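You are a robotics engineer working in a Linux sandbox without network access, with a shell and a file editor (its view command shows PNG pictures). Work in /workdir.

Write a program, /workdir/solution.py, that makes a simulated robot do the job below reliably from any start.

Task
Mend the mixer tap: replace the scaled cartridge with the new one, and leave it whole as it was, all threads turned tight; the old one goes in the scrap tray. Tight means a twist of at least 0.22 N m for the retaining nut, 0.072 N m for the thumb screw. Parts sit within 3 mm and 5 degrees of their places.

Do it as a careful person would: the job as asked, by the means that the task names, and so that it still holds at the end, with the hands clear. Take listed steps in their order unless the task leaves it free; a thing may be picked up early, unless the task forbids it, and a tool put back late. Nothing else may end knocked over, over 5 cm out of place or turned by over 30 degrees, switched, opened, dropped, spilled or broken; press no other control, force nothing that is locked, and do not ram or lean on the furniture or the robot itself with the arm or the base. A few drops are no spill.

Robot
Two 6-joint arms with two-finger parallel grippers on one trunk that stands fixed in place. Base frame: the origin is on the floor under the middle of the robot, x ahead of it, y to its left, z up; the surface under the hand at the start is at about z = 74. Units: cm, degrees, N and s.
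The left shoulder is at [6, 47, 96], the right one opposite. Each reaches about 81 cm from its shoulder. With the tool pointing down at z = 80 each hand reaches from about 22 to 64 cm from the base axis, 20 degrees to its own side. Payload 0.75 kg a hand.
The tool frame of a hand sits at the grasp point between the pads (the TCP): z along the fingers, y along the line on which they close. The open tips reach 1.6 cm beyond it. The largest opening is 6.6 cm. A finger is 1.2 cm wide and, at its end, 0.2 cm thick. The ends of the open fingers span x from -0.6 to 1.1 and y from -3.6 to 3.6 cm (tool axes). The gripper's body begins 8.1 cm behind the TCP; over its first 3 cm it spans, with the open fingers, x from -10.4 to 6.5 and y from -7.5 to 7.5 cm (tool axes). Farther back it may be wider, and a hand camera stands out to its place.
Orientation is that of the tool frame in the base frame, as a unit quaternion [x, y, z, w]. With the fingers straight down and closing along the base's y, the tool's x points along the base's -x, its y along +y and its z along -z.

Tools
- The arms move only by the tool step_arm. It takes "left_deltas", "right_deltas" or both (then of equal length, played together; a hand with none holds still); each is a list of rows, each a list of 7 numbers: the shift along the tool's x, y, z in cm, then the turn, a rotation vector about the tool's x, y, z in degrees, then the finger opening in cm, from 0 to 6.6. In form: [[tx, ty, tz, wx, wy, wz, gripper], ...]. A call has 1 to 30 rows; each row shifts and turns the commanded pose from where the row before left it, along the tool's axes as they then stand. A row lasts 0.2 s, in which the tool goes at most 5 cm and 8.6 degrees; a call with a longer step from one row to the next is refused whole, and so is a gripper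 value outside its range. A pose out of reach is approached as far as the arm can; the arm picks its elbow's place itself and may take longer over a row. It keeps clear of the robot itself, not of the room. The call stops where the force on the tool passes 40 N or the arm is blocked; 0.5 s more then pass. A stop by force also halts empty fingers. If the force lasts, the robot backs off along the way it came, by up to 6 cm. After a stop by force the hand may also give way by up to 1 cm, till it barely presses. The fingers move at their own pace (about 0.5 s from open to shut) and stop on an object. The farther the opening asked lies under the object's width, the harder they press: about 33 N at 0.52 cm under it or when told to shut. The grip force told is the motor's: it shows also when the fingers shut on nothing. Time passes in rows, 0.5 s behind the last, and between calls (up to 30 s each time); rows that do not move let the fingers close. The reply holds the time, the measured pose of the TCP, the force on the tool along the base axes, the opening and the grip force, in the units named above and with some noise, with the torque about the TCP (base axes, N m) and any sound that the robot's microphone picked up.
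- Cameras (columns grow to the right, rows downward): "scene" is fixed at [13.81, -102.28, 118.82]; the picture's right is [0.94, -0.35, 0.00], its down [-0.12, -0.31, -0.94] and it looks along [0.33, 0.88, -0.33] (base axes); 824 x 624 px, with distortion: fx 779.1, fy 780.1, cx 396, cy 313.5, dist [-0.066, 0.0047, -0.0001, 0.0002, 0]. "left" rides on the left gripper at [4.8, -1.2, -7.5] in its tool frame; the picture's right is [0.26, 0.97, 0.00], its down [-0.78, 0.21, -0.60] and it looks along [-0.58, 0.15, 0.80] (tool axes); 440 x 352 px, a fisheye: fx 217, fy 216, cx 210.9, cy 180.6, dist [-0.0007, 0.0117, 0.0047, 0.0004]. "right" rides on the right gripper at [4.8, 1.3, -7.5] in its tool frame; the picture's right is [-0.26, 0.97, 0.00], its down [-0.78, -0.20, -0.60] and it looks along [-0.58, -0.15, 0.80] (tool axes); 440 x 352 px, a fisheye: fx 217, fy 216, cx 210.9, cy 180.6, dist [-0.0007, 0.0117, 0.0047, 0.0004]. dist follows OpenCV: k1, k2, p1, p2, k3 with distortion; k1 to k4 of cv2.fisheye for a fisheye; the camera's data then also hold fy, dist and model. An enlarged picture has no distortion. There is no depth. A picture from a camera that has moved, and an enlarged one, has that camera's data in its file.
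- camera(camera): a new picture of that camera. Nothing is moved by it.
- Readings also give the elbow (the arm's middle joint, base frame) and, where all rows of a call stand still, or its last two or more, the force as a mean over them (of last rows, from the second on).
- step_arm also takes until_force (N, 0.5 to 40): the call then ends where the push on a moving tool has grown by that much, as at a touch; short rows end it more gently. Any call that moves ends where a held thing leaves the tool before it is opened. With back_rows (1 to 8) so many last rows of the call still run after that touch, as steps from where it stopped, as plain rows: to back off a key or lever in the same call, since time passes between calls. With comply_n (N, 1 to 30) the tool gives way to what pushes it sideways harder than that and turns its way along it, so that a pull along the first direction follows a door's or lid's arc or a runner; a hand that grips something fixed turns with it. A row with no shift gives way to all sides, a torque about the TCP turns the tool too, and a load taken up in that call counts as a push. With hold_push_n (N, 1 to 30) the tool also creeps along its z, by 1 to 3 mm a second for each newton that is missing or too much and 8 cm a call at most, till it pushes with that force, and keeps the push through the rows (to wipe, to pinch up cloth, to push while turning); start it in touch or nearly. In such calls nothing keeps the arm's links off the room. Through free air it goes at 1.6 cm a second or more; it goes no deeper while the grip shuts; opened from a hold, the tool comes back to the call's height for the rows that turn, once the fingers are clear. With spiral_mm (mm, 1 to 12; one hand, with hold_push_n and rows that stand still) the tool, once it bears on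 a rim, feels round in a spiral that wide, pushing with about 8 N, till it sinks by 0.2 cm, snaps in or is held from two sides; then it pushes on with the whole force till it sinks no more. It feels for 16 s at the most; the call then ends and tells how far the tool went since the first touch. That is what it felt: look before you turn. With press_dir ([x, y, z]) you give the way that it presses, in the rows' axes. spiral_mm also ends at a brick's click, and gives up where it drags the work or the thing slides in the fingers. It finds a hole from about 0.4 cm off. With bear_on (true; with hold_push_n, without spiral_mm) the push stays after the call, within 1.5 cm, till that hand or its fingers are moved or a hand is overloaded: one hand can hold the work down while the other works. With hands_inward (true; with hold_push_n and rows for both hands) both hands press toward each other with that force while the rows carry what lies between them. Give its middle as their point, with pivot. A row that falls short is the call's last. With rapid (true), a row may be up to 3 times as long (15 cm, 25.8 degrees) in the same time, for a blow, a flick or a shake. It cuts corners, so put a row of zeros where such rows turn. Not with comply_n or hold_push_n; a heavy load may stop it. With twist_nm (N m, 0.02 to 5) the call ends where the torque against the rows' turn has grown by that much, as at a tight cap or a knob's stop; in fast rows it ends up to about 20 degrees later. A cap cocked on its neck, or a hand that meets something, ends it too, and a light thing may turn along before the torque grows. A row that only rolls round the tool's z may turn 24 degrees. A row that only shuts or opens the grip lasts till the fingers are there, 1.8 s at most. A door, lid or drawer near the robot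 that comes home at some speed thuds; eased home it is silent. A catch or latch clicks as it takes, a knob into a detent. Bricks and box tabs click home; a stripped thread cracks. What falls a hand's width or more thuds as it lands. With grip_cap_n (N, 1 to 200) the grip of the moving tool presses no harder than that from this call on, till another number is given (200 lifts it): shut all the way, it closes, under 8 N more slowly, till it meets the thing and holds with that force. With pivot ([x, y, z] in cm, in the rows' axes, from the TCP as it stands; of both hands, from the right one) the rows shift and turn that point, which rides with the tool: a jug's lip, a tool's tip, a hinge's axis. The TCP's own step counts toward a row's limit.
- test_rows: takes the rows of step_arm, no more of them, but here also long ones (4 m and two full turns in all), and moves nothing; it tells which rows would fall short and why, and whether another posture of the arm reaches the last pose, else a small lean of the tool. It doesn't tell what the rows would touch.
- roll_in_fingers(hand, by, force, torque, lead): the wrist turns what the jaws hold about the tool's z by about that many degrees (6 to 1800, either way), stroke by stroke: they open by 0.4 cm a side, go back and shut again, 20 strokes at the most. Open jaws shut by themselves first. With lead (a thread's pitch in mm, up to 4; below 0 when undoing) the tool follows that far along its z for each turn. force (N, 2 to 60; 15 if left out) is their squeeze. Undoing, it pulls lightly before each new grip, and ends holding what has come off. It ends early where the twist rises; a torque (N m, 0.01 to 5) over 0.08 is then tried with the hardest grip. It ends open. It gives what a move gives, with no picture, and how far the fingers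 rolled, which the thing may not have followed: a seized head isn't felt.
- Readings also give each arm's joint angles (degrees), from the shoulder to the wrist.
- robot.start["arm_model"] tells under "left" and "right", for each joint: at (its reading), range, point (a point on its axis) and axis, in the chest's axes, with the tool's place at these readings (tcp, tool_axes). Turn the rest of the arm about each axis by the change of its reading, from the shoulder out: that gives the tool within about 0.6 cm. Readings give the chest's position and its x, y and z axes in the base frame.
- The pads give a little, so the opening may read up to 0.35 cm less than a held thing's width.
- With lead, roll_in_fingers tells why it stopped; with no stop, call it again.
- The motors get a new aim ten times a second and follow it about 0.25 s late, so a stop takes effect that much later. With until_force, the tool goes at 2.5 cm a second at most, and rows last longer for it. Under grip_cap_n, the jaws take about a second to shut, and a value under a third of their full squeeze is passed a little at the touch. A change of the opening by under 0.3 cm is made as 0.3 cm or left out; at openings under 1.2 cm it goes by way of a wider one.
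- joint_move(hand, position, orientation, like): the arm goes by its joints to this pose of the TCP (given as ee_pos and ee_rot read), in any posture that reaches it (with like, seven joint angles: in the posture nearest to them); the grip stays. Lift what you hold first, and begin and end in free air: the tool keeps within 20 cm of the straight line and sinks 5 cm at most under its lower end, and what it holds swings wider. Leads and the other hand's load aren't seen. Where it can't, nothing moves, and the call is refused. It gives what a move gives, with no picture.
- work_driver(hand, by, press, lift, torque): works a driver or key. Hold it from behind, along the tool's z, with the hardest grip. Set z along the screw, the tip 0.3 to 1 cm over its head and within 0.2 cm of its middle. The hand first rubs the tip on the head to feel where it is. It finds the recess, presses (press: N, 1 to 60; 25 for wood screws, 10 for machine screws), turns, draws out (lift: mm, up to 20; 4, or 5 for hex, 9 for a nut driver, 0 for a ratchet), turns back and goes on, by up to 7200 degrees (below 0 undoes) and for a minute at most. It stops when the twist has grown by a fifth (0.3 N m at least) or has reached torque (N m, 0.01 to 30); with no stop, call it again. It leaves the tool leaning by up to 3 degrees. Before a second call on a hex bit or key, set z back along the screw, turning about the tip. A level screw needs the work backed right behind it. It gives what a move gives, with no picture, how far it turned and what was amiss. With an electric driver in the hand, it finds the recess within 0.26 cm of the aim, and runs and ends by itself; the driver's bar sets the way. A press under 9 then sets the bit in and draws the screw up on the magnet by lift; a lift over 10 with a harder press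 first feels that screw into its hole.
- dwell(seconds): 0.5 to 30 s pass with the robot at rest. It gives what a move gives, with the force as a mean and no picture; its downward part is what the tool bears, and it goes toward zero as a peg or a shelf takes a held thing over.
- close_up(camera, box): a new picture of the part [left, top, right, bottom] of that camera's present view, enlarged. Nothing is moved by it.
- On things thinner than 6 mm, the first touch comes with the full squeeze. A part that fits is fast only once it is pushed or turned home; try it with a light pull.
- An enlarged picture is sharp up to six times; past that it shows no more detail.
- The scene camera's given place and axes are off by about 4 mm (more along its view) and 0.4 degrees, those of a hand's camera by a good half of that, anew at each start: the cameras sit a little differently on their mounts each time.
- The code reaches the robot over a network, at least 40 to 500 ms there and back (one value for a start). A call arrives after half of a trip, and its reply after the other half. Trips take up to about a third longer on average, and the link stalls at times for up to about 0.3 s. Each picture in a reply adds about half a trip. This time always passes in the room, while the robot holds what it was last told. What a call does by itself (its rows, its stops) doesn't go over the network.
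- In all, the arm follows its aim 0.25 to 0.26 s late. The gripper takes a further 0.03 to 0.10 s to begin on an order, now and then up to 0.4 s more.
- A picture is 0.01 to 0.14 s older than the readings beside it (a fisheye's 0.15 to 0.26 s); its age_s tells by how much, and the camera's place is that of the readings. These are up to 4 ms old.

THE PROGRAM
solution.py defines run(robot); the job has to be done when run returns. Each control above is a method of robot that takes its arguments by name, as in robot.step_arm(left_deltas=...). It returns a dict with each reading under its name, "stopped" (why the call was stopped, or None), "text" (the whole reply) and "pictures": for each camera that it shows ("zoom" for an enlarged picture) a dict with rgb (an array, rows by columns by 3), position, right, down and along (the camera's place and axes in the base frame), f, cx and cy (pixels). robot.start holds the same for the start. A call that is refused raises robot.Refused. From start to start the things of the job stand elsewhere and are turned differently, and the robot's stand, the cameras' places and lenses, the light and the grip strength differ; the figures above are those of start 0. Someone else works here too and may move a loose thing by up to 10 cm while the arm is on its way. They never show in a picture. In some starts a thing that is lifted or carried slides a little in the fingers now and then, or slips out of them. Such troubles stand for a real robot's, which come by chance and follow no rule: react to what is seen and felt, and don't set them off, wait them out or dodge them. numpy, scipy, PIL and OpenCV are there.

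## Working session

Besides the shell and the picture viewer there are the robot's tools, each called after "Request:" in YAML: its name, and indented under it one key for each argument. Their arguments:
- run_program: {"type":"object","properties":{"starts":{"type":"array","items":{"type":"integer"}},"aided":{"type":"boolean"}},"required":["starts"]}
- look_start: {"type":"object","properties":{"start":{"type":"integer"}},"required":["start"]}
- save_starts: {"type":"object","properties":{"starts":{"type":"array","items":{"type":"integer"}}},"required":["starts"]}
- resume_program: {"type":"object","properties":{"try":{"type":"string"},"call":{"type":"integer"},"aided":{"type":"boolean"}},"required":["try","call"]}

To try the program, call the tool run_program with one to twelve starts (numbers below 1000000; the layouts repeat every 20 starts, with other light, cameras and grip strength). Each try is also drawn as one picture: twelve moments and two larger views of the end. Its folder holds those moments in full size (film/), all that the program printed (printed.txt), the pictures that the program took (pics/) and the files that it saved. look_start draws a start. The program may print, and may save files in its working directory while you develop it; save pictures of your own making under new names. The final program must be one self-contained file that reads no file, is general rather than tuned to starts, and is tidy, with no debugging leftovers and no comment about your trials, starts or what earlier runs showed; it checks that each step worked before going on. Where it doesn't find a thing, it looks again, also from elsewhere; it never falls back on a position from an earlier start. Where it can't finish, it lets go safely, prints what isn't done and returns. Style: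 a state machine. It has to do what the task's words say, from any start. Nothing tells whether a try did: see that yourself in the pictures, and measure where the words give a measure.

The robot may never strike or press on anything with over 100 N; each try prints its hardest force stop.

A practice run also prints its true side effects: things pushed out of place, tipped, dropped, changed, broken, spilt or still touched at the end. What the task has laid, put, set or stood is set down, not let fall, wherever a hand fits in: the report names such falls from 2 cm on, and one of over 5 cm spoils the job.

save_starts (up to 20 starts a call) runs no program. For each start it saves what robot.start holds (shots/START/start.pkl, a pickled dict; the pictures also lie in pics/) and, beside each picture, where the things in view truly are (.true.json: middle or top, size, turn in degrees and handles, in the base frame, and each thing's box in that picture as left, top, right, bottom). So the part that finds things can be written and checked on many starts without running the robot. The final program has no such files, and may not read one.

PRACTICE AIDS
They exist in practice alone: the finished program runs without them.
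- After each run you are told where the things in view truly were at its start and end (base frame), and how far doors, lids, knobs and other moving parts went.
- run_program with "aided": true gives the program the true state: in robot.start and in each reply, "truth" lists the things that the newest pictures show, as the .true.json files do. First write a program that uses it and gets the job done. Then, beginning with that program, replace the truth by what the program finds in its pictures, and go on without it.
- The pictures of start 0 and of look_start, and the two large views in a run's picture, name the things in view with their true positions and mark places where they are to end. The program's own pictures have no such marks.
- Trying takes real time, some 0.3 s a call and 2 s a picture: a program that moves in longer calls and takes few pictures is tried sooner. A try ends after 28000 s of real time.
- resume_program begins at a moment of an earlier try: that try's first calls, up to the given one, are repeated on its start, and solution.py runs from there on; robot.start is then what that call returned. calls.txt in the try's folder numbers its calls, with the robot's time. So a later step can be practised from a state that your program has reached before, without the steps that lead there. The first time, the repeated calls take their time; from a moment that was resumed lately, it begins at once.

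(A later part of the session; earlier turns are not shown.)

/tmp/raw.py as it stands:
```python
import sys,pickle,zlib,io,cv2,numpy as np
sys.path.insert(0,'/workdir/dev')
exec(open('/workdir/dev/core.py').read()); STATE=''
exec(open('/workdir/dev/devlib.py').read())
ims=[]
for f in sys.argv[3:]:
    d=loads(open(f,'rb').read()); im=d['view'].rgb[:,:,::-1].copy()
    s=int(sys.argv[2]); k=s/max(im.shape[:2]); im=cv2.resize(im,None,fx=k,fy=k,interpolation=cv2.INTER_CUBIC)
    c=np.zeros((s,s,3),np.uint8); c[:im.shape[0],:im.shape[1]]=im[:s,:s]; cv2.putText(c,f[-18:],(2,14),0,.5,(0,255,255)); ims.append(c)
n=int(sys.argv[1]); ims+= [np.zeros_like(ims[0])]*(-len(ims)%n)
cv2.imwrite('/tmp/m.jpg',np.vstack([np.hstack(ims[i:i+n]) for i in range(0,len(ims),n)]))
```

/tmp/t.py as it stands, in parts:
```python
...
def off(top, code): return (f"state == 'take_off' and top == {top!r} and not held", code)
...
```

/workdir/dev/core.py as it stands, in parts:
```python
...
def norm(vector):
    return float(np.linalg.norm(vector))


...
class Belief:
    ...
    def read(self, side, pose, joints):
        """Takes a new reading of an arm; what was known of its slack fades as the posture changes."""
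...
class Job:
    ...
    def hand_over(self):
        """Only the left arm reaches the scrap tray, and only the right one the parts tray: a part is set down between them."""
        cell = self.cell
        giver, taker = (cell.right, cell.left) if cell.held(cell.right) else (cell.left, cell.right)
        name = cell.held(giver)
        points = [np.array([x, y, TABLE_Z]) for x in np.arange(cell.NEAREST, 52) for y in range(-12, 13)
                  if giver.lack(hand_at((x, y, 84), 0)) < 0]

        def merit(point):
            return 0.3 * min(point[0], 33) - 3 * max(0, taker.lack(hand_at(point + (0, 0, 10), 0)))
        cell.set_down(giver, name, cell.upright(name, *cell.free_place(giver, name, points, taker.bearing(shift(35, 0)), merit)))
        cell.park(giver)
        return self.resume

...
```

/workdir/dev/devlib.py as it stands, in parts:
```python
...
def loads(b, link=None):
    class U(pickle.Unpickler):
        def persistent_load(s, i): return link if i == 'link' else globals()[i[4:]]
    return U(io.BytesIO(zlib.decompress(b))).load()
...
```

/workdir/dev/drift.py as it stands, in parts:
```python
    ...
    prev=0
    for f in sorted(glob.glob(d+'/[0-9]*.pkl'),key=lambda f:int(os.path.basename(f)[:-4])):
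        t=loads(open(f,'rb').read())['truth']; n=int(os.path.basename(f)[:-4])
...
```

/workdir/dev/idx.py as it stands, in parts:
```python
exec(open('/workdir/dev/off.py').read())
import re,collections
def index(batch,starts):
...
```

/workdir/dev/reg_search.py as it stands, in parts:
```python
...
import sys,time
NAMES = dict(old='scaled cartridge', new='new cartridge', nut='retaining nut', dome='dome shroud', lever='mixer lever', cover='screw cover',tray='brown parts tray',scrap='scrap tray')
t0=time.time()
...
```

```bash
cd /workdir/runs; s=86; awk '/EVENT/{p=1} p' 033_start$s/log.txt | grep -vE "settle|creep" | cut -c1-200 | awk 'NR<=150' | grep -vE "^\[[0-9]+ [0-9]+s\]    fit (tap|neck|screw|right)" | sed -n 1,140p
```

```text
[122 238s] ** EVENT ("state == 'take_off' and top == 'lever' and not held", "moved('tap', 5, -6, 15)")
[122 238s] approach right lever -36.33
[122 238s]   choose_grip right lever -36.33 -> [-37.   0.   0.] wt -76 room 0.7
[124 244s]    fit lever FAIL n 134 share 0.06 sur 2.9 [ 0.67  0.14  0.   -0.02  0.04 -0.  ]
[124 244s] !! SETBACK the tap is not where it was | truth {'mixer body': ([37.5, -9.4, 80.7], -142.0, 0), 'new cartridge': ([44.4, -52.2, 77.7], -107.0, 0), 'mixer lever': ([36.6, -8.3, 90.6], -141.0,
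[124 244s] == STATE recover ['old', 'nut', 'dome', 'lever'] 138 MB 19:17:09
[131 255s] == STATE resume ['old', 'nut', 'dome', 'lever'] 138 MB 19:17:16
[132 257s] find_tap
[132 257s] hunt right plate
[134 261s]    fit plate OK n 206 share 0.78 0.78 sur 1.2 [-0.1  -0.41  0.01 -0.15 -0.16  4.98]
[134 261s]    fit plate OK n 195 share 0.65 0.65 sur 2.0 [-0.17 -0.03  1.95  1.18 -0.4  -4.96]
[134 261s]    fit plate OK n 131 share 0.51 0.50 sur 1.3 [ 0.07 -0.52  0.02 -0.29 -0.31 -5.09]
[134 261s]    fit plate FAIL n 206 share 0.33 0.33 sur 1.1 [-0.19 -0.23 -0.02 -0.02  0.23  5.01]
[136 265s]    fit plate OK n 206 share 0.90 sur 0.3 [-0.05 -0.06  0.15 -0.2  -0.5   0.26]
[136 265s]    fit plate OK n 206 share 0.64 0.70 sur 2.2 [ 1.06  0.14  2.28  0.21 -0.25  0.28]
[136 265s]    fit plate OK n 206 share 0.03 0.64 sur 5.5 [ -0.51   0.67  -2.13   0.42  -0.24 -29.75]
[136 265s]    fit plate FAIL n 206 share 0.04 0.03 sur 1.1 [-0.    0.64  0.06  0.5   0.11  1.23]
[136 265s]    fit lever OK n 134 share 0.69 sur 1.4 [ 0.02 -0.05  0.08  0.18  0.04 -0.14]
[136 265s]    fit lever OK n 135 share 0.40 sur 0.9 [-0.14  0.08 -0.06  0.   -0.01  2.64]
[136 265s]    fit lever OK n 134 share 0.41 sur 1.7 [-0.01  0.06  0.11 -0.24 -0.02  0.01]
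[136 265s]    fit lever OK n 135 share 0.44 sur 0.5 [ 0.11 -0.04  0.04 -0.01  0.02 -0.  ]
[136 265s] == STATE take_off ['old', 'nut', 'dome', 'lever'] 138 MB 19:17:31
[136 265s] approach right lever -51.3
[136 265s]   choose_grip right lever -51.3 -> [-51.4   0.    0. ] wt -99 room 0.7
[138 274s]    fit lever OK n 135 share 0.64 sur 1.5 [ 0.04  0.01 -0.01 -0.1   0.19  0.15]
[139 274s]    fit lever OK n 135 share 0.65 sur 1.1 [ 0.01  0.02 -0.03  0.02  0.16  0.07]
[139 274s]    truth lever [36.6, -8.3, 90.6] [88.9, 92.2] yaw -141.0 tilt 2 | belief [ 39.14 -10.14  89.21] yaw -141 tilt 0.1
[139 274s]   choose_grip right lever -51.3 -> [-51.2   0.    0. ] wt -99 room 0.7
[146 286s]   close_on right lever -> p[ 39.13 -10.04  91.29] F[2.4 2.7 0. ] Tz -0.02 q6 99.5 w 4.02 32.9  
[151 293s]    fit lever OK n 134 share 0.64 0.74 sur 1.3 [ 0.02  0.2  -0.17  4.   -0.19  0.89]
[151 293s]    truth lever [36.7, -8.2, 93.9] [92.2, 95.6] yaw -141.0 tilt 2 | belief [ 39.35 -10.26  92.33] yaw -140 tilt 3.9
[151 293s]   lift right lever 2.5 -> [-0.26 -0.02  2.24] [ 0.06 -0.   -1.  ]
[151 293s] == STATE resume ['old', 'nut', 'dome'] 138 MB 19:17:55
[151 293s] == STATE put_aside ['old', 'nut', 'dome'] 138 MB 19:17:56
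[153 298s]    fit lever OK n 134 share 0.67 0.68 sur 1.2 [-0.    0.01 -0.   -0.28 -0.06 -0.16]
[153 298s]    truth lever [38.9, -39.1, 91.2] [89.7, 92.7] yaw 180.0 tilt 0 | belief [ 39.88 -41.99  89.75] yaw -179 tilt 1.9
[154 298s]    fit tray OK n 77 share 0.87 0.88 sur 1.2 [-0.16  0.16  0.08  0.21 -0.14  0.02]
[154 298s]   free_place right lever -90 <function Cell.put_in.<locals>.<lambda> at 0x7fb34b34da80> -> (array([ 42.81, -42.54,  74.39]), -90)
[154 298s] set_down right lever
[156 303s]    fit lever OK n 134 share 0.73 0.75 sur 0.9 [ 0.    0.01 -0.02 -0.21 -0.03 -0.11]
[156 303s]    truth lever [41.7, -39.5, 78.5] [76.9, 80.1] yaw -180.0 tilt 2 | belief [ 42.72 -42.47  76.88] yaw -179 tilt 0.2
[166 317s]    fit lever OK n 135 share 0.81 0.76 sur 1.1 [-0.01 -0.08  0.01  0.01 -0.05 -0.17]
[166 317s]    truth lever [42.0, -39.6, 75.9] [74.4, 77.3] yaw 179.0 tilt 0 | belief [ 42.96 -42.49  74.39] yaw -180 tilt 0.0
[166 317s] == STATE resume ['old', 'nut', 'dome'] 138 MB 19:18:25
[166 317s] == STATE take_off ['old', 'nut', 'dome'] 138 MB 19:18:25
[166 317s] approach right dome -51.32
[166 317s]   choose_grip right dome -51.32 -> [-51.3   0.    0. ] wt -99 room 0.3
[168 323s]    fit dome OK n 151 share 0.90 sur 0.8 [-0.01  0.   -0.    0.23 -0.17  0.  ]
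[169 323s]    fit dome OK n 151 share 0.89 sur 1.3 [-0.    0.02 -0.03  0.35 -0.03  0.  ]
[169 323s]    truth dome [38.7, -10.9, 87.8] [86.4, 89.1] yaw -142.0 tilt 0 | belief [ 39.26 -10.23  86.41] yaw -141 tilt 0.2
[169 323s]   choose_grip right dome -51.32 -> [-51.3   0.    0. ] wt -99 room 0.3
[172 331s]   close_on right dome -> p[ 39.28 -10.22  88.21] F[-2.4 -1.7 -0.1] Tz 0.01 q6 99.1 w 5.11 33.6  
[174 333s]   ** right p[ 39.24 -10.27  88.2 ] F[ 5.8  7.5 -1.7] Tz -0.01 q6 99.1 w 5.11 33.2  heard: pop
[178 338s]    fit dome OK n 135 share 0.78 0.79 sur 0.6 [-0.01  0.01 -0.02  0.2   0.14  0.01]
[178 338s]    truth dome [38.5, -11.1, 90.6] [89.2, 91.9] yaw -130.0 tilt 0 | belief [ 39.08 -10.48  89.18] yaw -129 tilt 0.3
[178 338s]   lift right dome 2.4 -> [0.   0.01 1.81] [ 0. -0. -1.]
[178 338s] == STATE resume ['old', 'nut'] 138 MB 19:18:49
[178 338s] == STATE put_aside ['old', 'nut'] 138 MB 19:18:49
[178 338s] ** EVENT ("state == 'put_aside' and held == 'dome'", "moved('tray', -5, 7, -15)")
[180 343s]    fit dome OK n 135 share 0.83 0.83 sur 0.3 [ 0.    0.   -0.01  0.07  0.04  0.  ]
[180 343s]    truth dome [34.1, -35.5, 91.6] [90.1, 93.0] yaw 179.0 tilt 2 | belief [ 35.03 -34.91  90.41] yaw 180 tilt 1.3
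[181 343s]    fit tray FAIL n 97 share 0.03 0.08 sur 2.9 [ 0.71  0.14 -2.15 -0.76 -0.09 -5.74]
[181 343s] !! SETBACK the tray is not where it was | truth {'mixer body': ([37.5, -9.4, 80.7], -142.0, 0), 'new cartridge': ([44.4, -52.2, 77.7], -107.0, 0), 'mixer lever': ([42.0, -39.6, 75.9], 179.0
[181 343s] == STATE recover ['old', 'nut'] 138 MB 19:18:58
[186 353s] == STATE resume ['old', 'nut'] 138 MB 19:19:05
[186 353s] == STATE survey_trays ['old', 'nut'] 138 MB 19:19:06
[186 353s] find_tray
[186 353s] hunt right tray
[188 359s]    fit tray OK n 112 share 0.87 0.87 sur 1.4 [-0.45  0.54  0.41  0.24 -1.28 -0.16]
[188 359s]    fit tray OK n 94 share 0.60 0.61 sur 1.4 [ 0.18 -0.71  0.32 -2.    0.8  -1.17]
[189 359s]    fit holder FAIL n 72 share 0.35 0.39 sur 2.4 [-0.8  -0.54 -0.03 -0.01 -0.    0.16]
[189 359s]    fit holder FAIL n 0 share 0.00 0.00 sur 0.0 [0. 0. 0. 0. 0. 0.]
[189 359s]    fit holder FAIL n 71 share 0.00 0.00 sur 0.0 [0. 0. 0. 0. 0. 0.]
[189 359s]    fit holder FAIL n 72 share 0.00 0.00 sur 0.0 [0. 0. 0. 0. 0. 0.]
[191 366s]    fit holder FAIL n 71 share 0.28 0.25 sur 1.9 [-0.24 -0.51 -0.01 -0.01 -0.02 -0.35]
[191 366s]    fit holder FAIL n 0 share 0.00 0.00 sur 0.0 [0. 0. 0. 0. 0. 0.]
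[191 366s]    fit holder FAIL n 0 share 0.00 0.00 sur 0.0 [ 0.89 -0.23 -0.05  0.11 -0.12 -1.38]
[191 366s]    fit holder FAIL n 51 share 0.02 0.02 sur 0.0 [-0. -0. -0. -0.  0. -0.]
[193 373s]    fit holder FAIL n 0 share 0.00 0.00 sur 0.0 [0. 0. 0. 0. 0. 0.]
[193 373s]    fit holder OK n 72 share 0.64 0.64 sur 1.1 [ 0.31  0.07  0.01 -0.01  0.02 -0.28]
[193 373s]    fit holder FAIL n 52 share 0.00 0.00 sur 0.0 [0. 0. 0. 0. 0. 0.]
[193 373s]    fit holder FAIL n 72 share 0.00 0.00 sur 0.0 [0. 0. 0. 0. 0. 0.]
[193 373s]    fit new FAIL n 312 share 0.11 0.14 sur 0.5 [-0.13 -0.18 -0.   -0.02 -0.    1.88]
[193 373s]    fit new FAIL n 331 share 0.13 0.13 sur 2.0 [-0.72 -0.98  0.01  0.02 -0.02 -1.04]
[193 373s]    fit new FAIL n 334 share 0.13 0.12 sur 0.2 [-0.04  0.03 -0.   -0.    0.    0.88]
[193 373s]    fit new FAIL n 317 share 0.17 0.17 sur 1.3 [-0.62 -0.39 -0.03  0.02 -0.03  0.56]
[193 373s]    fit lever FAIL n 134 share 0.26 0.28 sur 0.7 [-0.06 -0.28 -0.02  0.01 -0.02  2.54]
[193 373s]    fit lever FAIL n 134 share 0.25 0.31 sur 3.4 [-0.37 -2.18  0.04  0.01 -0.01  3.33]
[193 373s]    fit lever FAIL n 135 share 0.12 0.23 sur 5.2 [ 1.43  2.89  0.02 -0.01  0.01 11.28]
[193 373s]    fit lever FAIL n 135 share 0.12 0.13 sur 1.3 [-0.7  -0.05 -0.   -0.   -0.01  2.7 ]
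[193 373s]    fit cover OK n 69 share 0.67 0.67 sur 1.0 [ 0.04  0.01  0.13 -0.06  0.02 -0.01]
[193 373s]    fit cover FAIL n 69 share 0.48 0.46 sur 0.3 [ 0.08  0.08 -0.03  0.02  0.01  0.  ]
[193 373s]    fit cover FAIL n 69 share 0.43 0.43 sur 0.7 [-0.34  0.19 -0.01 -0.   -0.    0.  ]
[193 373s]    fit cover FAIL n 69 share 0.48 0.48 sur 1.4 [-0.82 -0.07 -0.03  0.02  0.01  0.  ]
[193 373s] == STATE resume ['old', 'nut'] 141 MB 19:19:40
[193 373s] == STATE retrieve ['old', 'nut'] 141 MB 19:19:40
[194 384s] find_tray
[194 384s] hunt right tray
[196 388s]    fit tray OK n 94 share 0.97 0.97 sur 3.3 [-0.26 -1.85  0.37 -0.54  3.21  5.18]
[196 388s]    fit tray OK n 79 share 0.85 0.85 sur 1.2 [ 0.22 -0.07  0.44  0.19  0.16  5.51]
[196 388s]    fit tray OK n 79 share 0.80 0.80 sur 3.3 [-0.09  1.84  0.56  0.51 -2.67  5.46]
[196 388s]    fit tray OK n 95 share 0.96 sur 1.6 [ 0.53  0.64 -0.33 -0.19  0.56 -4.71]
[197 388s]    fit holder FAIL n 72 share 0.32 0.36 sur 3.6 [-1.03 -1.05  0.    0.03  0.02 -0.08]
[197 388s]    fit holder FAIL n 0 share 0.00 0.00 sur 0.0 [0. 0. 0. 0. 0. 0.]
[197 388s]    fit holder FAIL n 72 share 0.00 0.00 sur 0.0 [0. 0. 0. 0. 0. 0.]
[197 388s]    fit holder FAIL n 71 share 0.06 0.00 sur 0.6 [ 0.18 -0.08  0.   -0.   -0.   -0.34]
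[199 395s]    fit holder FAIL n 71 share 0.32 0.25 sur 2.4 [-0.56 -0.35 -0.02 -0.02 -0.01  0.23]
[199 395s]    fit holder FAIL n 0 share 0.00 0.00 sur 0.0 [0. 0. 0. 0. 0. 0.]
[199 395s]    fit holder FAIL n 36 share 0.00 0.00 sur 0.0 [0. 0. 0. 0. 0. 0.]
[199 395s]    fit holder FAIL n 47 share 0.00 0.00 sur 0.0 [0. 0. 0. 0. 0. 0.]
[201 402s]    fit holder FAIL n 0 share 0.00 0.00 sur 0.0 [0. 0. 0. 0. 0. 0.]
[201 402s]    fit holder OK n 72 share 0.65 0.65 sur 2.3 [0.41 0.44 0.02 0.03 0.05 0.03]
[201 402s]    fit holder FAIL n 45 share 0.00 0.00 sur 0.0 [0. 0. 0. 0. 0. 0.]
[201 402s]    fit holder FAIL n 72 share 0.01 0.01 sur 0.3 [-0.01  0.08  0.   -0.    0.    0.11]
[201 402s]    fit new FAIL n 287 share 0.10 0.24 sur 4.1 [ 1.83  1.97  0.03 -0.04  0.02  4.87]
[201 402s]    fit new FAIL n 335 share 0.09 0.10 sur 0.8 [ 0.04 -0.21 -0.01  0.03  0.01  3.47]
[201 402s]    fit new FAIL n 329 share 0.12 0.12 sur 1.8 [-0.71 -0.84 -0.01 -0.01 -0.02 -0.63]
[201 402s]    fit new FAIL n 289 share 0.24 0.26 sur 3.0 [ 1.55  0.87  0.   -0.    0.02  0.25]
[201 402s]    fit lever FAIL n 134 share 0.25 0.25 sur 0.7 [-0.01  0.15 -0.03  0.01 -0.02  3.1 ]
[201 402s]    fit lever FAIL n 134 share 0.28 0.29 sur 1.1 [ 0.03 -0.5   0.03 -0.01 -0.01  2.88]
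[201 402s]    fit lever FAIL n 135 share 0.12 0.11 sur 1.7 [ 0.62  0.73 -0.01 -0.02 -0.   -2.18]
[201 402s]    fit lever FAIL n 120 share 0.10 0.16 sur 5.3 [-2.23  2.79  0.03 -0.03 -0.01 -1.24]
[201 402s]    fit cover OK n 69 share 0.65 0.70 sur 1.2 [ 0.1  -0.09  0.15 -0.07 -0.03 -0.01]
[201 402s]    fit cover FAIL n 70 share 0.40 0.36 sur 0.3 [-0.07  0.09 -0.03  0.02  0.02  0.  ]
[201 402s]    fit cover OK n 47 share 0.38 0.57 sur 5.3 [ 3.33  1.21  0.02 -0.   -0.06 -0.  ]
[201 402s]    fit cover FAIL n 70 share 0.41 0.40 sur 1.6 [-0.96 -0.07 -0.02  0.02  0.02  0.  ]
[204 414s]    fit new on its side FAIL n 140 share 0.04 0.05 sur 1.3 [-0.74 -0.11 -0.02  0.06 -2.3  -0.91]
[204 414s]    fit new on its side FAIL n 76 share 0.24 0.45 sur 3.7 [-0.88  1.25  0.26 -2.04 -2.25 16.05]
[204 414s]    fit new on its side FAIL n 155 share 0.12 0.12 sur 2.4 [ 1.2  -0.55 -0.08 -3.12  3.75 -0.45]
[204 414s]    fit new on its side FAIL n 122 share 0.20 0.14 sur 1.3 [-0.28  0.4   0.4  -2.77 -0.82  1.77]
[207 423s]    fit new on its side OK n 67 share 0.54 0.57 sur 3.3 [-0.58  0.56  0.26 -5.55 -1.82 13.85]
[207 423s]    fit new on its side FAIL n 134 share 0.32 0.32 sur 1.2 [ 0.02  0.4  -0.26  2.46  0.08 -3.29]
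[207 423s]    fit new on its side FAIL n 138 share 0.27 0.27 sur 2.9 [-0.56  0.55  0.65  2.87 -1.78 10.76]
[207 423s]    fit new on its side FAIL n 96 share 0.29 0.33 sur 3.8 [-0.74  1.01  0.06 -3.19 -1.86 18.32]
[207 423s]    fit new OK n 279 share 0.61 0.61 sur 0.4 [-0.09  0.08  0.11  0.31 -0.04 -1.42]
[207 423s]    fit new OK n 236 share 0.66 0.63 sur 0.4 [ 0.07  0.08  0.14 -0.06 -0.28 -0.96]
[207 423s]    fit new OK n 267 share 0.88 0.89 sur 1.3 [ 0.2   0.17  0.39  0.41 -0.22  3.84]
[207 423s]    fit new OK n 253 share 0.75 0.75 sur 1.5 [-0.82 -0.23  0.16  0.24  0.02  1.79]
[207 423s] identify new
[212 442s]    fit new on its side FAIL n 100 share 0.28 0.23 sur 1.4 [ 0.31 -0.16  0.11  3.18  0.97 -5.46]
```

```bash
cd /workdir/dev; cat mont.py raw.py; python3 mont.py /tmp/m.jpg 3 440 ../runs/033_start86/{188,189,191,193,196,197}_*.jpg; grep -h "SETBACK" ../runs/0{19,2}*_start*/log.txt | grep -E "tray|holder|new is not|lever is not|nut is not|dome is not|cover is not|screw is not" | wc -l; grep -l "SETBACK the \(tray\|holder\)" ../runs/0*_start*/log.txt
```

```text
import sys,cv2,numpy as np
out,cols,size=sys.argv[1],int(sys.argv[2]),int(sys.argv[3])
ims=[]
for f in sys.argv[4:]:
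    im=cv2.imread(f); k=size/max(im.shape[:2]); im=cv2.resize(im,None,fx=k,fy=k,interpolation=cv2.INTER_AREA if k<1 else cv2.INTER_CUBIC)
    cv2.putText(im,f.split('/')[-1][:-4],(3,14),0,0.5,(0,255,255),1)
    ims.append(im)
H=max(i.shape[0] for i in ims);W=max(i.shape[1] for i in ims)
ims=[cv2.copyMakeBorder(i,0,H-i.shape[0],0,W-i.shape[1],0) for i in ims]
while len(ims)%cols: ims.append(ims[0]*0)
cv2.imwrite(out,np.vstack([np.hstack(ims[i:i+cols]) for i in range(0,len(ims),cols)]),[1,92])
# raw.py out cols size part run/ n n n ... : raw pictures with the true centre marked
exec(open('off.py').read())
NAMES = dict(old='scaled cartridge', new='new cartridge', nut='retaining nut', dome='dome shroud', lever='mixer lever', screw='thumb screw', cover='screw cover')
ims=[]
for a in sys.argv[4:]:
    if a in NAMES: part=a; continue
    if 'start' in a: run=a; continue
    lo,_,hi=a.partition('-')
    for n in range(int(lo),int(hi or lo)+1):
        if not os.path.exists(f'/workdir/runs/{run}/{n:03d}.pkl'): continue
        d=load(f'{run}/{n:03d}.pkl'); v=d['view']; im=np.ascontiguousarray(v.rgb[:,:,::-1])
        t=d['truth'][NAMES[part]]; px=v.project(apply(invert(d['belief'].pose(d['side']+' eye')),np.array(t['centre'])))
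        cv2.circle(im,tuple(int(x) for x in np.clip(px,0,440)),3,(0,255,0),-1); cv2.putText(im,f'{run[9:]}/{n}',(5,22),0,.7,(0,255,255),2); ims.append(im)
grid(ims,int(sys.argv[2]),sys.argv[1],int(sys.argv[3]))
130
../runs/031_start71/log.txt
../runs/033_start86/log.txt
../runs/033_start87/log.txt
```

View /tmp/m.jpg

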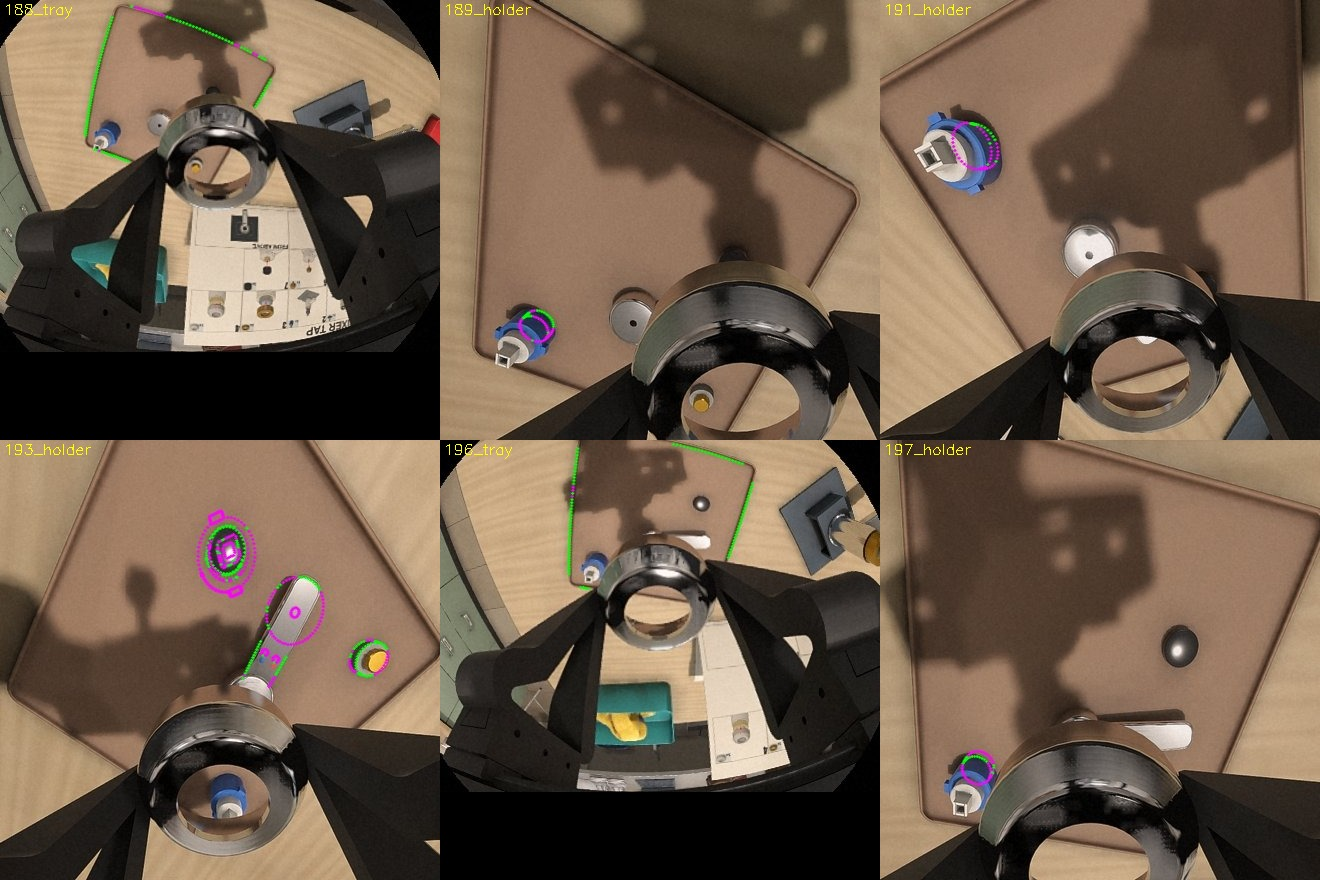

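```bash
cd /workdir/dev; cat > /tmp/r2.py <<'E'
exec(open('/workdir/dev/off.py').read())
import re
for run in sorted(glob.glob('/workdir/runs/0*_start*')):
    if not os.path.exists(run+'/log.txt') or run.split('/')[-1][:3] in ('030','031','032','033','029'): continue
    ps=sorted(glob.glob(run+'/[0-9]*.pkl'),key=lambda p:int(p.split('/')[-1][:-4]))
    if len(ps)<8: continue
    def tr(p):
        try: return loads(open(p,'rb').read())['truth']
        except Exception as e: return {}
    a,b=tr(ps[7]),tr(ps[-1])
    for k in ('brown parts tray','scrap tray','mixer body'):
        if k in a and k in b and 'centre' in a[k] and norm(np.subtract(a[k]['centre'],b[k]['centre']))>2:
            print(run.split('/')[-1],k,a[k]['centre'],a[k]['yaw'],b[k]['centre'],b[k]['yaw'])
            if k=='brown parts tray':
                last=None
                for p in ps[7:]:
                    t=tr(p)
                    if last and norm(np.subtract(t[k]['centre'],last[k]['centre']))>2:
                        nxt=tr(ps[min(len(ps)-1,ps.index(p)+3)])
                        for n in last:
                            if 'centre' in last[n] and last[n]['centre'][2]<79: print('    ',n,np.subtract(nxt[n]['centre'],last[n]['centre']))
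                    last=t
E
python3 /tmp/r2.py; grep -h . ../runs/028_start*/printed.txt
```

```text
025_start2 mixer body [37.7, 0.2, 80.7] -95.0 [42.6, -4.3, 80.7] -70.0
take_off: the nut left the fingers
retrieve: the nut was not found
retrieve: the nut was not found
retrieve: the nut was not found
retrieve: the nut was not found
retrieve: the nut was not found
retrieve: the nut was not found
retrieve: the nut was not found
retrieve: the nut was not found
retrieve: the nut was not found
retrieve: the nut was not found
retrieve: the nut was not found
retrieve: the nut was not found
Not done: the old cartridge is not in the scrap tray; not fitted: new, nut, dome, lever, screw, cover
take_over: the old is not where it was
fit: the new left the fingers
fetch: the dome is not where it was
fit: the lever left the fingers
fetch: the nut is not where it was
```

```bash
cd /workdir/dev; cat > /tmp/r3.py <<'E'
import re,glob,numpy as np
for f in sorted(glob.glob('/workdir/runs/03[23]_start*/log.txt')):
    L=open(f).read().split('\n')
    for i,l in enumerate(L):
        m=re.match(r"\[(\d+) \d+s\]   identify (\w+) -> \('([\w ]+)', array\(\[(.*?)\]\), (-?\d+), (\d+)\) \{'centre': \[(.*?)\], 'yaw': (\S+), 'tilt': (\d+)",l)
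        if not m: continue
        n=m[1]; fits=[re.match(r'\[(\d+) \d+s\]    fit ([\w ]+) (OK|FAIL) n (\d+) share ([\d. ]+) sur ([\d.]+)',x) for x in L[max(0,i-60):i]]
        fits=[(x[3]=='OK',int(x[4]),max(map(float,x[5].split())),float(x[6])) for x in fits if x and x[1]==n and x[2]==m[3]]
        pairs=[(sum((s-u*u/200-.5)*c**.5 for o,c,s,u in p),[(c,s) for o,c,s,u in p]) for p in zip(fits[::2],fits[1::2]) if p[0][0] and p[1][0]]
        d=np.linalg.norm(np.array(eval(m[4]))[:2]-eval(m[7])[:2])
        print(f.split('/')[-2],n,m[3],'d %.1f'%d,'tilt',m[6],m[9],'%.1f %s'%max(pairs) if pairs else None)
E
python3 /tmp/r3.py; cd ../runs;  awk '/EVENT/{p=1} p' 033_start83/log.txt | grep -vE "  fit|settle|STATE res" | cut -c1-220 | awk '/far\(.nut/{p=1} p' | head -60
```

```text
032_start42 280 new d 0.5 tilt 0 0 14.9 [(311, 0.92), (305, 0.94)]
032_start42 290 lever on its back d 2.8 tilt 174 172 8.1 [(173, 0.8), (168, 0.86)]
032_start42 327 lever on its back d 2.7 tilt 178 176 10.9 [(175, 0.97), (167, 0.96)]
032_start42 380 lever on end d 0.5 tilt 88 90 4.2 [(153, 0.69), (82, 0.74)]
033_start80 332 nut on its head d 1.0 tilt 179 180 7.6 [(185, 0.82), (187, 0.83)]
033_start81 322 dome d 1.4 tilt 3 0 4.7 [(149, 0.79), (159, 0.65)]
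033_start82 140 cover on its head d 0.7 tilt 180 180 6.7 [(111, 0.86), (110, 0.79)]
033_start82 416 lever on end d 22.0 tilt 95 90 0.5 [(154, 0.66), (96, 0.54)]
033_start82 459 lever on end d 18.3 tilt 93 90 3.0 [(114, 0.84), (96, 0.62)]
033_start82 542 lever on end d 1.3 tilt 85 90 1.2 [(148, 0.62), (154, 0.51)]
033_start82 577 lever on end d 3.7 tilt 85 90 1.5 [(148, 0.62), (156, 0.53)]
033_start82 597 lever on its back d 3.6 tilt 177 90 0.2 [(178, 0.51), (171, 0.6)]
033_start82 631 lever on end d 26.5 tilt 81 90 0.6 [(81, 0.63), (78, 0.56)]
033_start82 744 lever on end d 59.0 tilt 92 90 2.0 [(95, 0.58), (138, 0.68)]
033_start82 880 lever on end d 43.3 tilt 87 90 0.5 [(77, 0.53), (149, 0.64)]
033_start82 998 lever on end d 68.3 tilt 80 90 1.0 [(152, 0.59), (151, 0.54)]
033_start82 1084 lever on end d 96.6 tilt 86 90 1.3 [(162, 0.65), (97, 0.58)]
033_start82 1130 lever on end d 97.0 tilt 86 90 2.0 [(153, 0.68), (113, 0.51)]
033_start82 1200 lever on end d 97.5 tilt 87 90 2.5 [(178, 0.72), (93, 0.53)]
033_start83 90 cover d 0.4 tilt 3 0 6.1 [(69, 0.93), (70, 0.81)]
033_start83 431 nut on edge d 29.5 tilt 98 180 1.6 [(152, 0.65), (152, 0.64)]
033_start83 505 nut on edge d 32.3 tilt 91 180 2.5 [(152, 0.64), (149, 0.67)]
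033_start84 318 new d 1.1 tilt 0 0 7.0 [(273, 0.68), (285, 0.84)]
033_start84 478 dome d 1.3 tilt 1 0 6.2 [(159, 0.75), (159, 0.75)]
033_start84 672 screw on its side d 1.0 tilt 93 90 2.0 [(66, 0.64), (63, 0.63)]
033_start84 694 screw on its side d 1.0 tilt 94 90 2.5 [(65, 0.66), (64, 0.66)]
033_start84 714 screw on its side d 1.1 tilt 93 90 1.9 [(66, 0.64), (63, 0.62)]
033_start84 735 screw on its side d 1.0 tilt 93 90 2.3 [(66, 0.64), (63, 0.67)]
033_start84 757 screw on its side d 1.1 tilt 93 90 1.9 [(66, 0.65), (63, 0.6)]
033_start84 777 screw on its side d 1.1 tilt 93 90 1.8 [(66, 0.65), (64, 0.59)]
033_start84 797 screw on its side d 1.0 tilt 93 90 2.4 [(66, 0.67), (63, 0.65)]
033_start84 818 screw on its side d 0.9 tilt 93 90 1.1 [(66, 0.56), (63, 0.59)]
033_start84 838 screw on its side d 1.1 tilt 94 90 2.0 [(66, 0.64), (63, 0.62)]
033_start84 859 screw on its side d 1.1 tilt 93 90 2.3 [(66, 0.61), (63, 0.7)]
033_start84 881 screw on its side d 1.1 tilt 93 90 2.2 [(66, 0.62), (63, 0.68)]
033_start84 902 screw on its side d 1.1 tilt 94 90 2.2 [(66, 0.67), (63, 0.62)]
033_start84 923 screw on its side d 1.1 tilt 93 90 1.8 [(66, 0.61), (63, 0.63)]
033_start85 399 nut d 0.4 tilt 1 0 5.0 [(70, 0.89), (62, 0.92)]
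033_start85 567 lever on its back d 3.8 tilt 177 176 8.8 [(178, 0.81), (178, 0.88)]
033_start85 612 lever on its back d 3.4 tilt 177 176 7.6 [(168, 0.88), (178, 0.74)]
033_start85 863 cover d 0.5 tilt 2 0 5.2 [(70, 0.81), (70, 0.84)]
033_start86 214 new d 1.2 tilt 0 0 8.9 [(212, 0.92), (75, 0.87)]
033_start86 231 lever on its back d 2.6 tilt 171 0 3.4 [(85, 0.61), (68, 0.9)]
033_start86 254 new d 1.1 tilt 0 0 8.2 [(186, 0.88), (39, 1.0)]
033_start86 319 lever on end d 3.4 tilt 80 90 0.6 [(96, 0.67), (97, 0.58)]
033_start86 344 lever on end d 2.5 tilt 81 90 1.8 [(176, 0.56), (129, 0.65)]
033_start86 383 lever on end d 2.4 tilt 81 90 2.5 [(178, 0.58), (128, 0.69)]
033_start86 406 lever on end d 4.4 tilt 90 90 0.8 [(99, 0.51), (144, 0.62)]
033_start86 434 lever on end d 2.5 tilt 81 90 2.9 [(174, 0.58), (129, 0.71)]
033_start86 456 lever on end d 4.3 tilt 89 90 2.9 [(111, 0.68), (142, 0.64)]
033_start86 476 lever on end d 4.2 tilt 87 90 0.5 [(96, 0.54), (90, 0.59)]
033_start86 513 lever on end d 24.7 tilt 80 90 3.3 [(142, 0.75), (115, 0.63)]
033_start86 581 lever on end d 24.8 tilt 80 90 2.9 [(149, 0.68), (104, 0.66)]
033_start86 674 lever on end d 31.9 tilt 94 90 2.7 [(152, 0.73), (116, 0.56)]
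033_start86 849 lever on end d 37.2 tilt 68 90 2.0 [(34, 0.74), (23, 0.87)]
033_start86 885 lever on end d 38.8 tilt 81 90 0.2 [(146, 0.58), (92, 0.55)]
033_start86 945 lever on end d 27.9 tilt 83 90 1.3 [(157, 0.54), (153, 0.66)]
033_start86 965 lever on end d 33.9 tilt 85 90 0.8 [(52, 0.67), (30, 0.7)]
033_start86 1051 lever on end d 27.0 tilt 79 90 0.6 [(162, 0.65), (156, 0.52)]
033_start86 1086 lever on end d 25.0 tilt 83 90 2.2 [(148, 0.73), (164, 0.59)]
033_start87 302 old d 0.3 tilt 1 0 9.2 [(306, 0.76), (315, 0.8)]
033_start87 561 lever d 3.7 tilt 5 0 7.5 [(134, 0.84), (134, 0.88)]
033_start87 673 cover d 1.0 tilt 6 0 3.5 [(70, 0.76), (70, 0.67)]
[268 511s] ** EVENT ("state == 'put_aside' and held == 'nut'", "far('nut', 45, 10)")
[268 511s]   free_place right nut -58.32 <function Job.hand_over.<locals>.merit at 0x7f0700d29120> -> (array([27.5,  5. , 74. ]), np.float64(-58.31570291568173))
[268 511s] set_down right nut
[271 528s]    truth nut [27.9, 4.5, 77.7] [76.9, 78.6] yaw 143.0 tilt 2 | belief [28.13  4.93 76.99] yaw -63 tilt 1.3
[278 538s]   creep -1.8 3 -> False p[27.63  5.23 75.99] F[-3.5 -8.3  3.1] Tz 0.03 q6 127.1 w 4.58 32.7  
[279 539s]   ** right p[27.64  5.2  75.95] F[-0.6  0.2  1.9] Tz -0.01 q6 127.2 w 6.18 0.1  heard: thud
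[281 541s] !! SETBACK the nut is not where it was | truth {'mixer body': ([41.6, -12.6, 80.7], -159.0, 0), 'new cartridge': ([53.5, -53.6, 77.7], -87.0, 0), 'mixer lever': ([42.5, -44.4, 75.9], 180.0, 0), 'dome shroud': 
[281 541s] == STATE recover ['old'] 145 MB 19:22:06
[286 548s]   creep 0.6 10 -> True p[27.44  4.88 79.31] F[ 5.4 12.5 -4.4] Tz -0.04 q6 127.4 w 6.58 0.1  
[288 552s] == STATE retrieve ['old'] 145 MB 19:22:13
[295 574s] identify nut
[306 639s]   identify nut -> False {'centre': [32.4, 7.5, 0.8], 'yaw': 85.0, 'tilt': 180}
[312 661s] identify nut
[323 714s]   identify nut -> False {'centre': [32.4, 7.5, 0.8], 'yaw': 85.0, 'tilt': 180}
[327 730s] identify nut
[338 780s]   identify nut -> False {'centre': [32.4, 7.5, 0.8], 'yaw': 85.0, 'tilt': 180}
[345 812s] identify nut
[356 863s]   identify nut -> False {'centre': [32.4, 7.5, 0.8], 'yaw': 85.0, 'tilt': 180}
[365 898s] identify nut
[376 948s]   identify nut -> False {'centre': [32.4, 7.5, 0.8], 'yaw': 85.0, 'tilt': 180}
[380 965s] identify nut
[391 1025s]   identify nut -> False {'centre': [32.4, 7.5, 0.8], 'yaw': 85.0, 'tilt': 180}
[401 1071s] identify nut
[412 1136s]   identify nut -> False {'centre': [32.4, 7.5, 0.8], 'yaw': 85.0, 'tilt': 180}
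[412 1136s] !! SETBACK the nut was not found | truth {'mixer body': ([41.6, -12.6, 80.7], -159.0, 0), 'new cartridge': ([53.5, -53.6, 77.7], -87.0, 0), 'mixer lever': ([42.5, -44.4, 75.9], 180.0, 0), 'dome shroud': ([51.
[412 1136s] == STATE recover ['old'] 145 MB 19:34:39
[420 1153s]   creep 0.6 10 -> True p[50.32 -3.04 90.28] F[ 8.7  8.1 -1.5] Tz 0.02 q6 145.0 w 6.58 0.0  
[422 1157s] == STATE retrieve ['old'] 145 MB 19:34:49
[426 1166s] identify nut
[431 1186s]   identify nut -> ('nut on edge', array([ 52.14, -14.43,  74.  ]), 111, 98) {'centre': [32.4, 7.5, 0.8], 'yaw': 85.0, 'tilt': 180}
[432 1196s] == STATE stand_up ['old'] 145 MB 19:35:48
[433 1197s] approach right nut on edge 20.94
[433 1197s]   choose_grip right nut on edge 20.94 -> [20.9  0.   0. ] wt -14 room -0.0
[435 1202s] !! SETBACK the nut on edge is not where it was | truth {'mixer body': ([41.6, -12.6, 80.7], -159.0, 0), 'new cartridge': ([53.5, -53.6, 77.7], -87.0, 0), 'mixer lever': ([42.5, -44.4, 75.9], 180.0, 0), 'dome 
[435 1202s] == STATE recover ['old'] 145 MB 19:35:54
[441 1210s]   creep 0.6 10 -> True p[ 52.23 -14.55  81.55] F[ 8.2  6.8 -3.9] Tz 0.0 q6 16.4 w 6.58 0.0  
[443 1214s] == STATE retrieve ['old'] 145 MB 19:36:01
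[447 1219s] identify nut
[458 1284s]   identify nut -> False {'centre': [32.4, 7.5, 0.8], 'yaw': 85.0, 'tilt': 180}
[464 1314s] identify nut
[475 1381s]   identify nut -> False {'centre': [32.4, 7.5, 0.8], 'yaw': 85.0, 'tilt': 180}
[479 1400s] identify nut
[490 1456s]   identify nut -> False {'centre': [32.4, 7.5, 0.8], 'yaw': 85.0, 'tilt': 180}
[496 1478s] identify nut
[505 1520s]   identify nut -> ('nut on edge', array([ 41.  , -23.61,  73.96]), 21, 91) {'centre': [32.4, 7.5, 0.8], 'yaw': 85.0, 'tilt': 180}
[506 1528s] == STATE stand_up ['old'] 145 MB 19:43:01
[507 1530s] approach right nut on edge -69.14
[507 1530s]   choose_grip right nut on edge -69.14 -> [110.9  30.    0. ] wt 77 room 1.3
[509 1536s] !! SETBACK the nut on edge is not where it was | truth {'mixer body': ([41.6, -12.6, 80.7], -159.0, 0), 'new cartridge': ([53.5, -53.6, 77.7], -87.0, 0), 'mixer lever': ([42.5, -44.4, 75.9], 180.0, 0), 'dome 
[509 1536s] == STATE recover ['old'] 145 MB 19:43:09
[513 1542s]   creep 0.6 10 -> True p[ 40.81 -23.77  81.08] F[ 6.5  2.2 -4.5] Tz -0.1 q6 -115.3 w 6.58 0.1  
[515 1546s] == STATE retrieve ['old'] 145 MB 19:43:15
[519 1554s] identify nut
[530 1621s]   identify nut -> False {'centre': [32.4, 7.5, 0.8], 'yaw': 85.0, 'tilt': 180}
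[534 1639s] identify nut
[545 1702s]   identify nut -> False {'centre': [32.4, 7.5, 0.8], 'yaw': 85.0, 'tilt': 180}
[548 1715s] identify nut
[559 1775s]   identify nut -> False {'centre': [32.4, 7.5, 0.8], 'yaw': 85.0, 'tilt': 180}
[562 1789s] identify nut
[573 1842s]   identify nut -> False {'centre': [32.4, 7.5, 0.8], 'yaw': 85.0, 'tilt': 180}
```

```bash
cd /workdir/dev; ls ../runs/033_start83/ | grep -E "^2(7|8|9)" ; python3 mont.py /tmp/m.jpg 3 500 ../runs/033_start83/{271,281}_*.jpg ../runs/033_start83/pics/000_{scene,left,right}.png ../runs/033_start83/film/$(ls ../runs/033_start83/film | sed -n 2p); ls ../runs/033_start83/film ../runs/033_start83/pics | head -30; sed -n 268,284p ../runs/033_start83/calls_log.txt | cut -c1-250
```

```text
271.pkl
271_nut.jpg
281.pkl
281_nut.jpg
292.pkl
292_nut on its head.jpg
295.pkl
295_nut on its head.jpg
298.pkl
../runs/033_start83/film:
00_0s.png
01_94s.png
02_211s.png
03_511s.png
04_909s.png
05_1271s.png
06_1782s.png
07_2462s.png
08_3211s.png
09_3961s.png
10_4626s.png
11_5344s.png

../runs/033_start83/pics:
000_left.json
000_left.png
000_right.json
000_right.png
000_scene.json
000_scene.png
004_zoom.json
004_zoom.png
007_zoom.json
007_zoom.png
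008_zoom.json
008_zoom.png
011_zoom.json
011_zoom.png
012_zoom.json
268 511.1 close_up {'camera': 'right', 'box': [136, 89, 276, 231]} -> 
269 522.8 step_arm {'right_deltas': (30, [-9.94, 2.34, -2.78, -1.37, -0.79, 187.82], 0.0)} -> [32.24, -0.98, 94.28] [-5.7, -11.2, -3.2] [0.15, -0.1, 0.0] 4.58 33.3 
270 527.5 step_arm {'right_deltas': (19, [5.95, 3.14, 15.87, -0.33, -0.58, 76.62], 0.0)} -> [28.26, 4.34, 78.41] [0.7, 1.7, 1.7] [-0.19, -0.02, -0.01] 4.58 32.4 
271 527.5 close_up {'camera': 'right', 'box': [139, 92, 273, 227]} -> 
272 530.3 step_arm {'right_deltas': (5, [0.55, -0.66, 2.31, 1.26, 0.98, -0.49], 0.0)} -> [27.79, 4.25, 75.78] [-2.0, -5.2, 0.9] [-0.01, -0.1, 0.03] 4.58 33.3 
273 531.6 step_arm {'right_deltas': (2, [0.13, 0.23, -0.03, -0.3, 0.22, 0.05], 0.0)} -> [27.76, 4.4, 75.63] [-2.9, -5.3, 1.3] [-0.16, -0.01, 0.04] 4.58 32.9 
274 532.8 step_arm {'right_deltas': (2, [-0.02, 0.01, 0.2, 0.09, -0.06, 0.03], 0.0)} -> [27.78, 4.44, 75.61] [-4.1, -9.4, 1.4] [0.21, -0.06, 0.05] 4.58 33.2 
275 534.1 step_arm {'right_deltas': (2, [-0.02, -0.01, 0.34, 0.17, -0.13, 0.02], 0.0)} -> [27.83, 4.57, 75.41] [-4.3, -9.1, 3.6] [0.1, -0.09, -0.02] 4.58 33.0 
276 535.4 step_arm {'right_deltas': (2, [-0.02, 0.01, 0.2, 0.09, -0.06, 0.03], 0.0)} -> [27.84, 4.58, 75.41] [-1.0, -2.1, 5.2] [-0.1, 0.05, -0.06] 4.58 32.7 
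277 536.7 step_arm {'right_deltas': (2, [-0.05, -0.04, 0.38, 0.23, -0.17, 0.02], 0.0)} -> [27.85, 4.6, 75.41] [-0.4, -3.0, 8.7] [-0.12, -0.06, 0.03] 4.58 33.2 
278 537.7 step_arm {'right_deltas': (1, [0.0, -0.0, -0.4, 0.0, 0.0, 0.0], 0.0)} -> [27.84, 4.6, 75.41] [-3.5, -8.3, 3.1] [0.24, -0.14, 0.03] 4.58 32.7 
279 538.9 step_arm {'right_deltas': (1, [0.0, 0.0, 0.0, 0.0, 0.0, 0.0], 6.18)} -> [27.85, 4.57, 75.39] [-0.6, 0.2, 1.9] [-0.06, 0.1, -0.01] 6.18 0.1 ['heard: thud']
280 541.0 step_arm {'right_deltas': (6, [0.04, 0.3, -4.54, -0.76, 0.47, 0.27], 6.18)} -> [27.64, 4.18, 77.82] [0.6, 1.4, -4.0] [0.18, -0.03, -0.03] 6.18 0.1 
281 541.0 close_up {'camera': 'right', 'box': [157, 74, 271, 188]} -> 
282 543.3 step_arm {'right_deltas': (1, [0.0, 0.0, 0.0, 0.0, 0.0, 0.0], 6.6)} -> [27.66, 4.27, 78.01] [3.7, 7.3, -3.3] [-0.06, 0.07, -0.04] 6.58 0.1 
283 544.7 step_arm {'right_deltas': (2, [-0.12, -0.22, 0.04, 0.29, -0.21, -0.05], 6.6)} -> [27.65, 4.19, 78.07] [1.1, 4.7, -4.0] [0.19, -0.1, 0.03] 6.58 0.0 
284 545.9 step_arm {'right_deltas': (2, [0.01, -0.0, -0.34, -0.19, 0.14, -0.02], 6.6)} -> [27.68, 4.26, 78.41] [5.3, 14.1, -2.9] [-0.18, 0.14, -0.01] 6.58 0.0 
```

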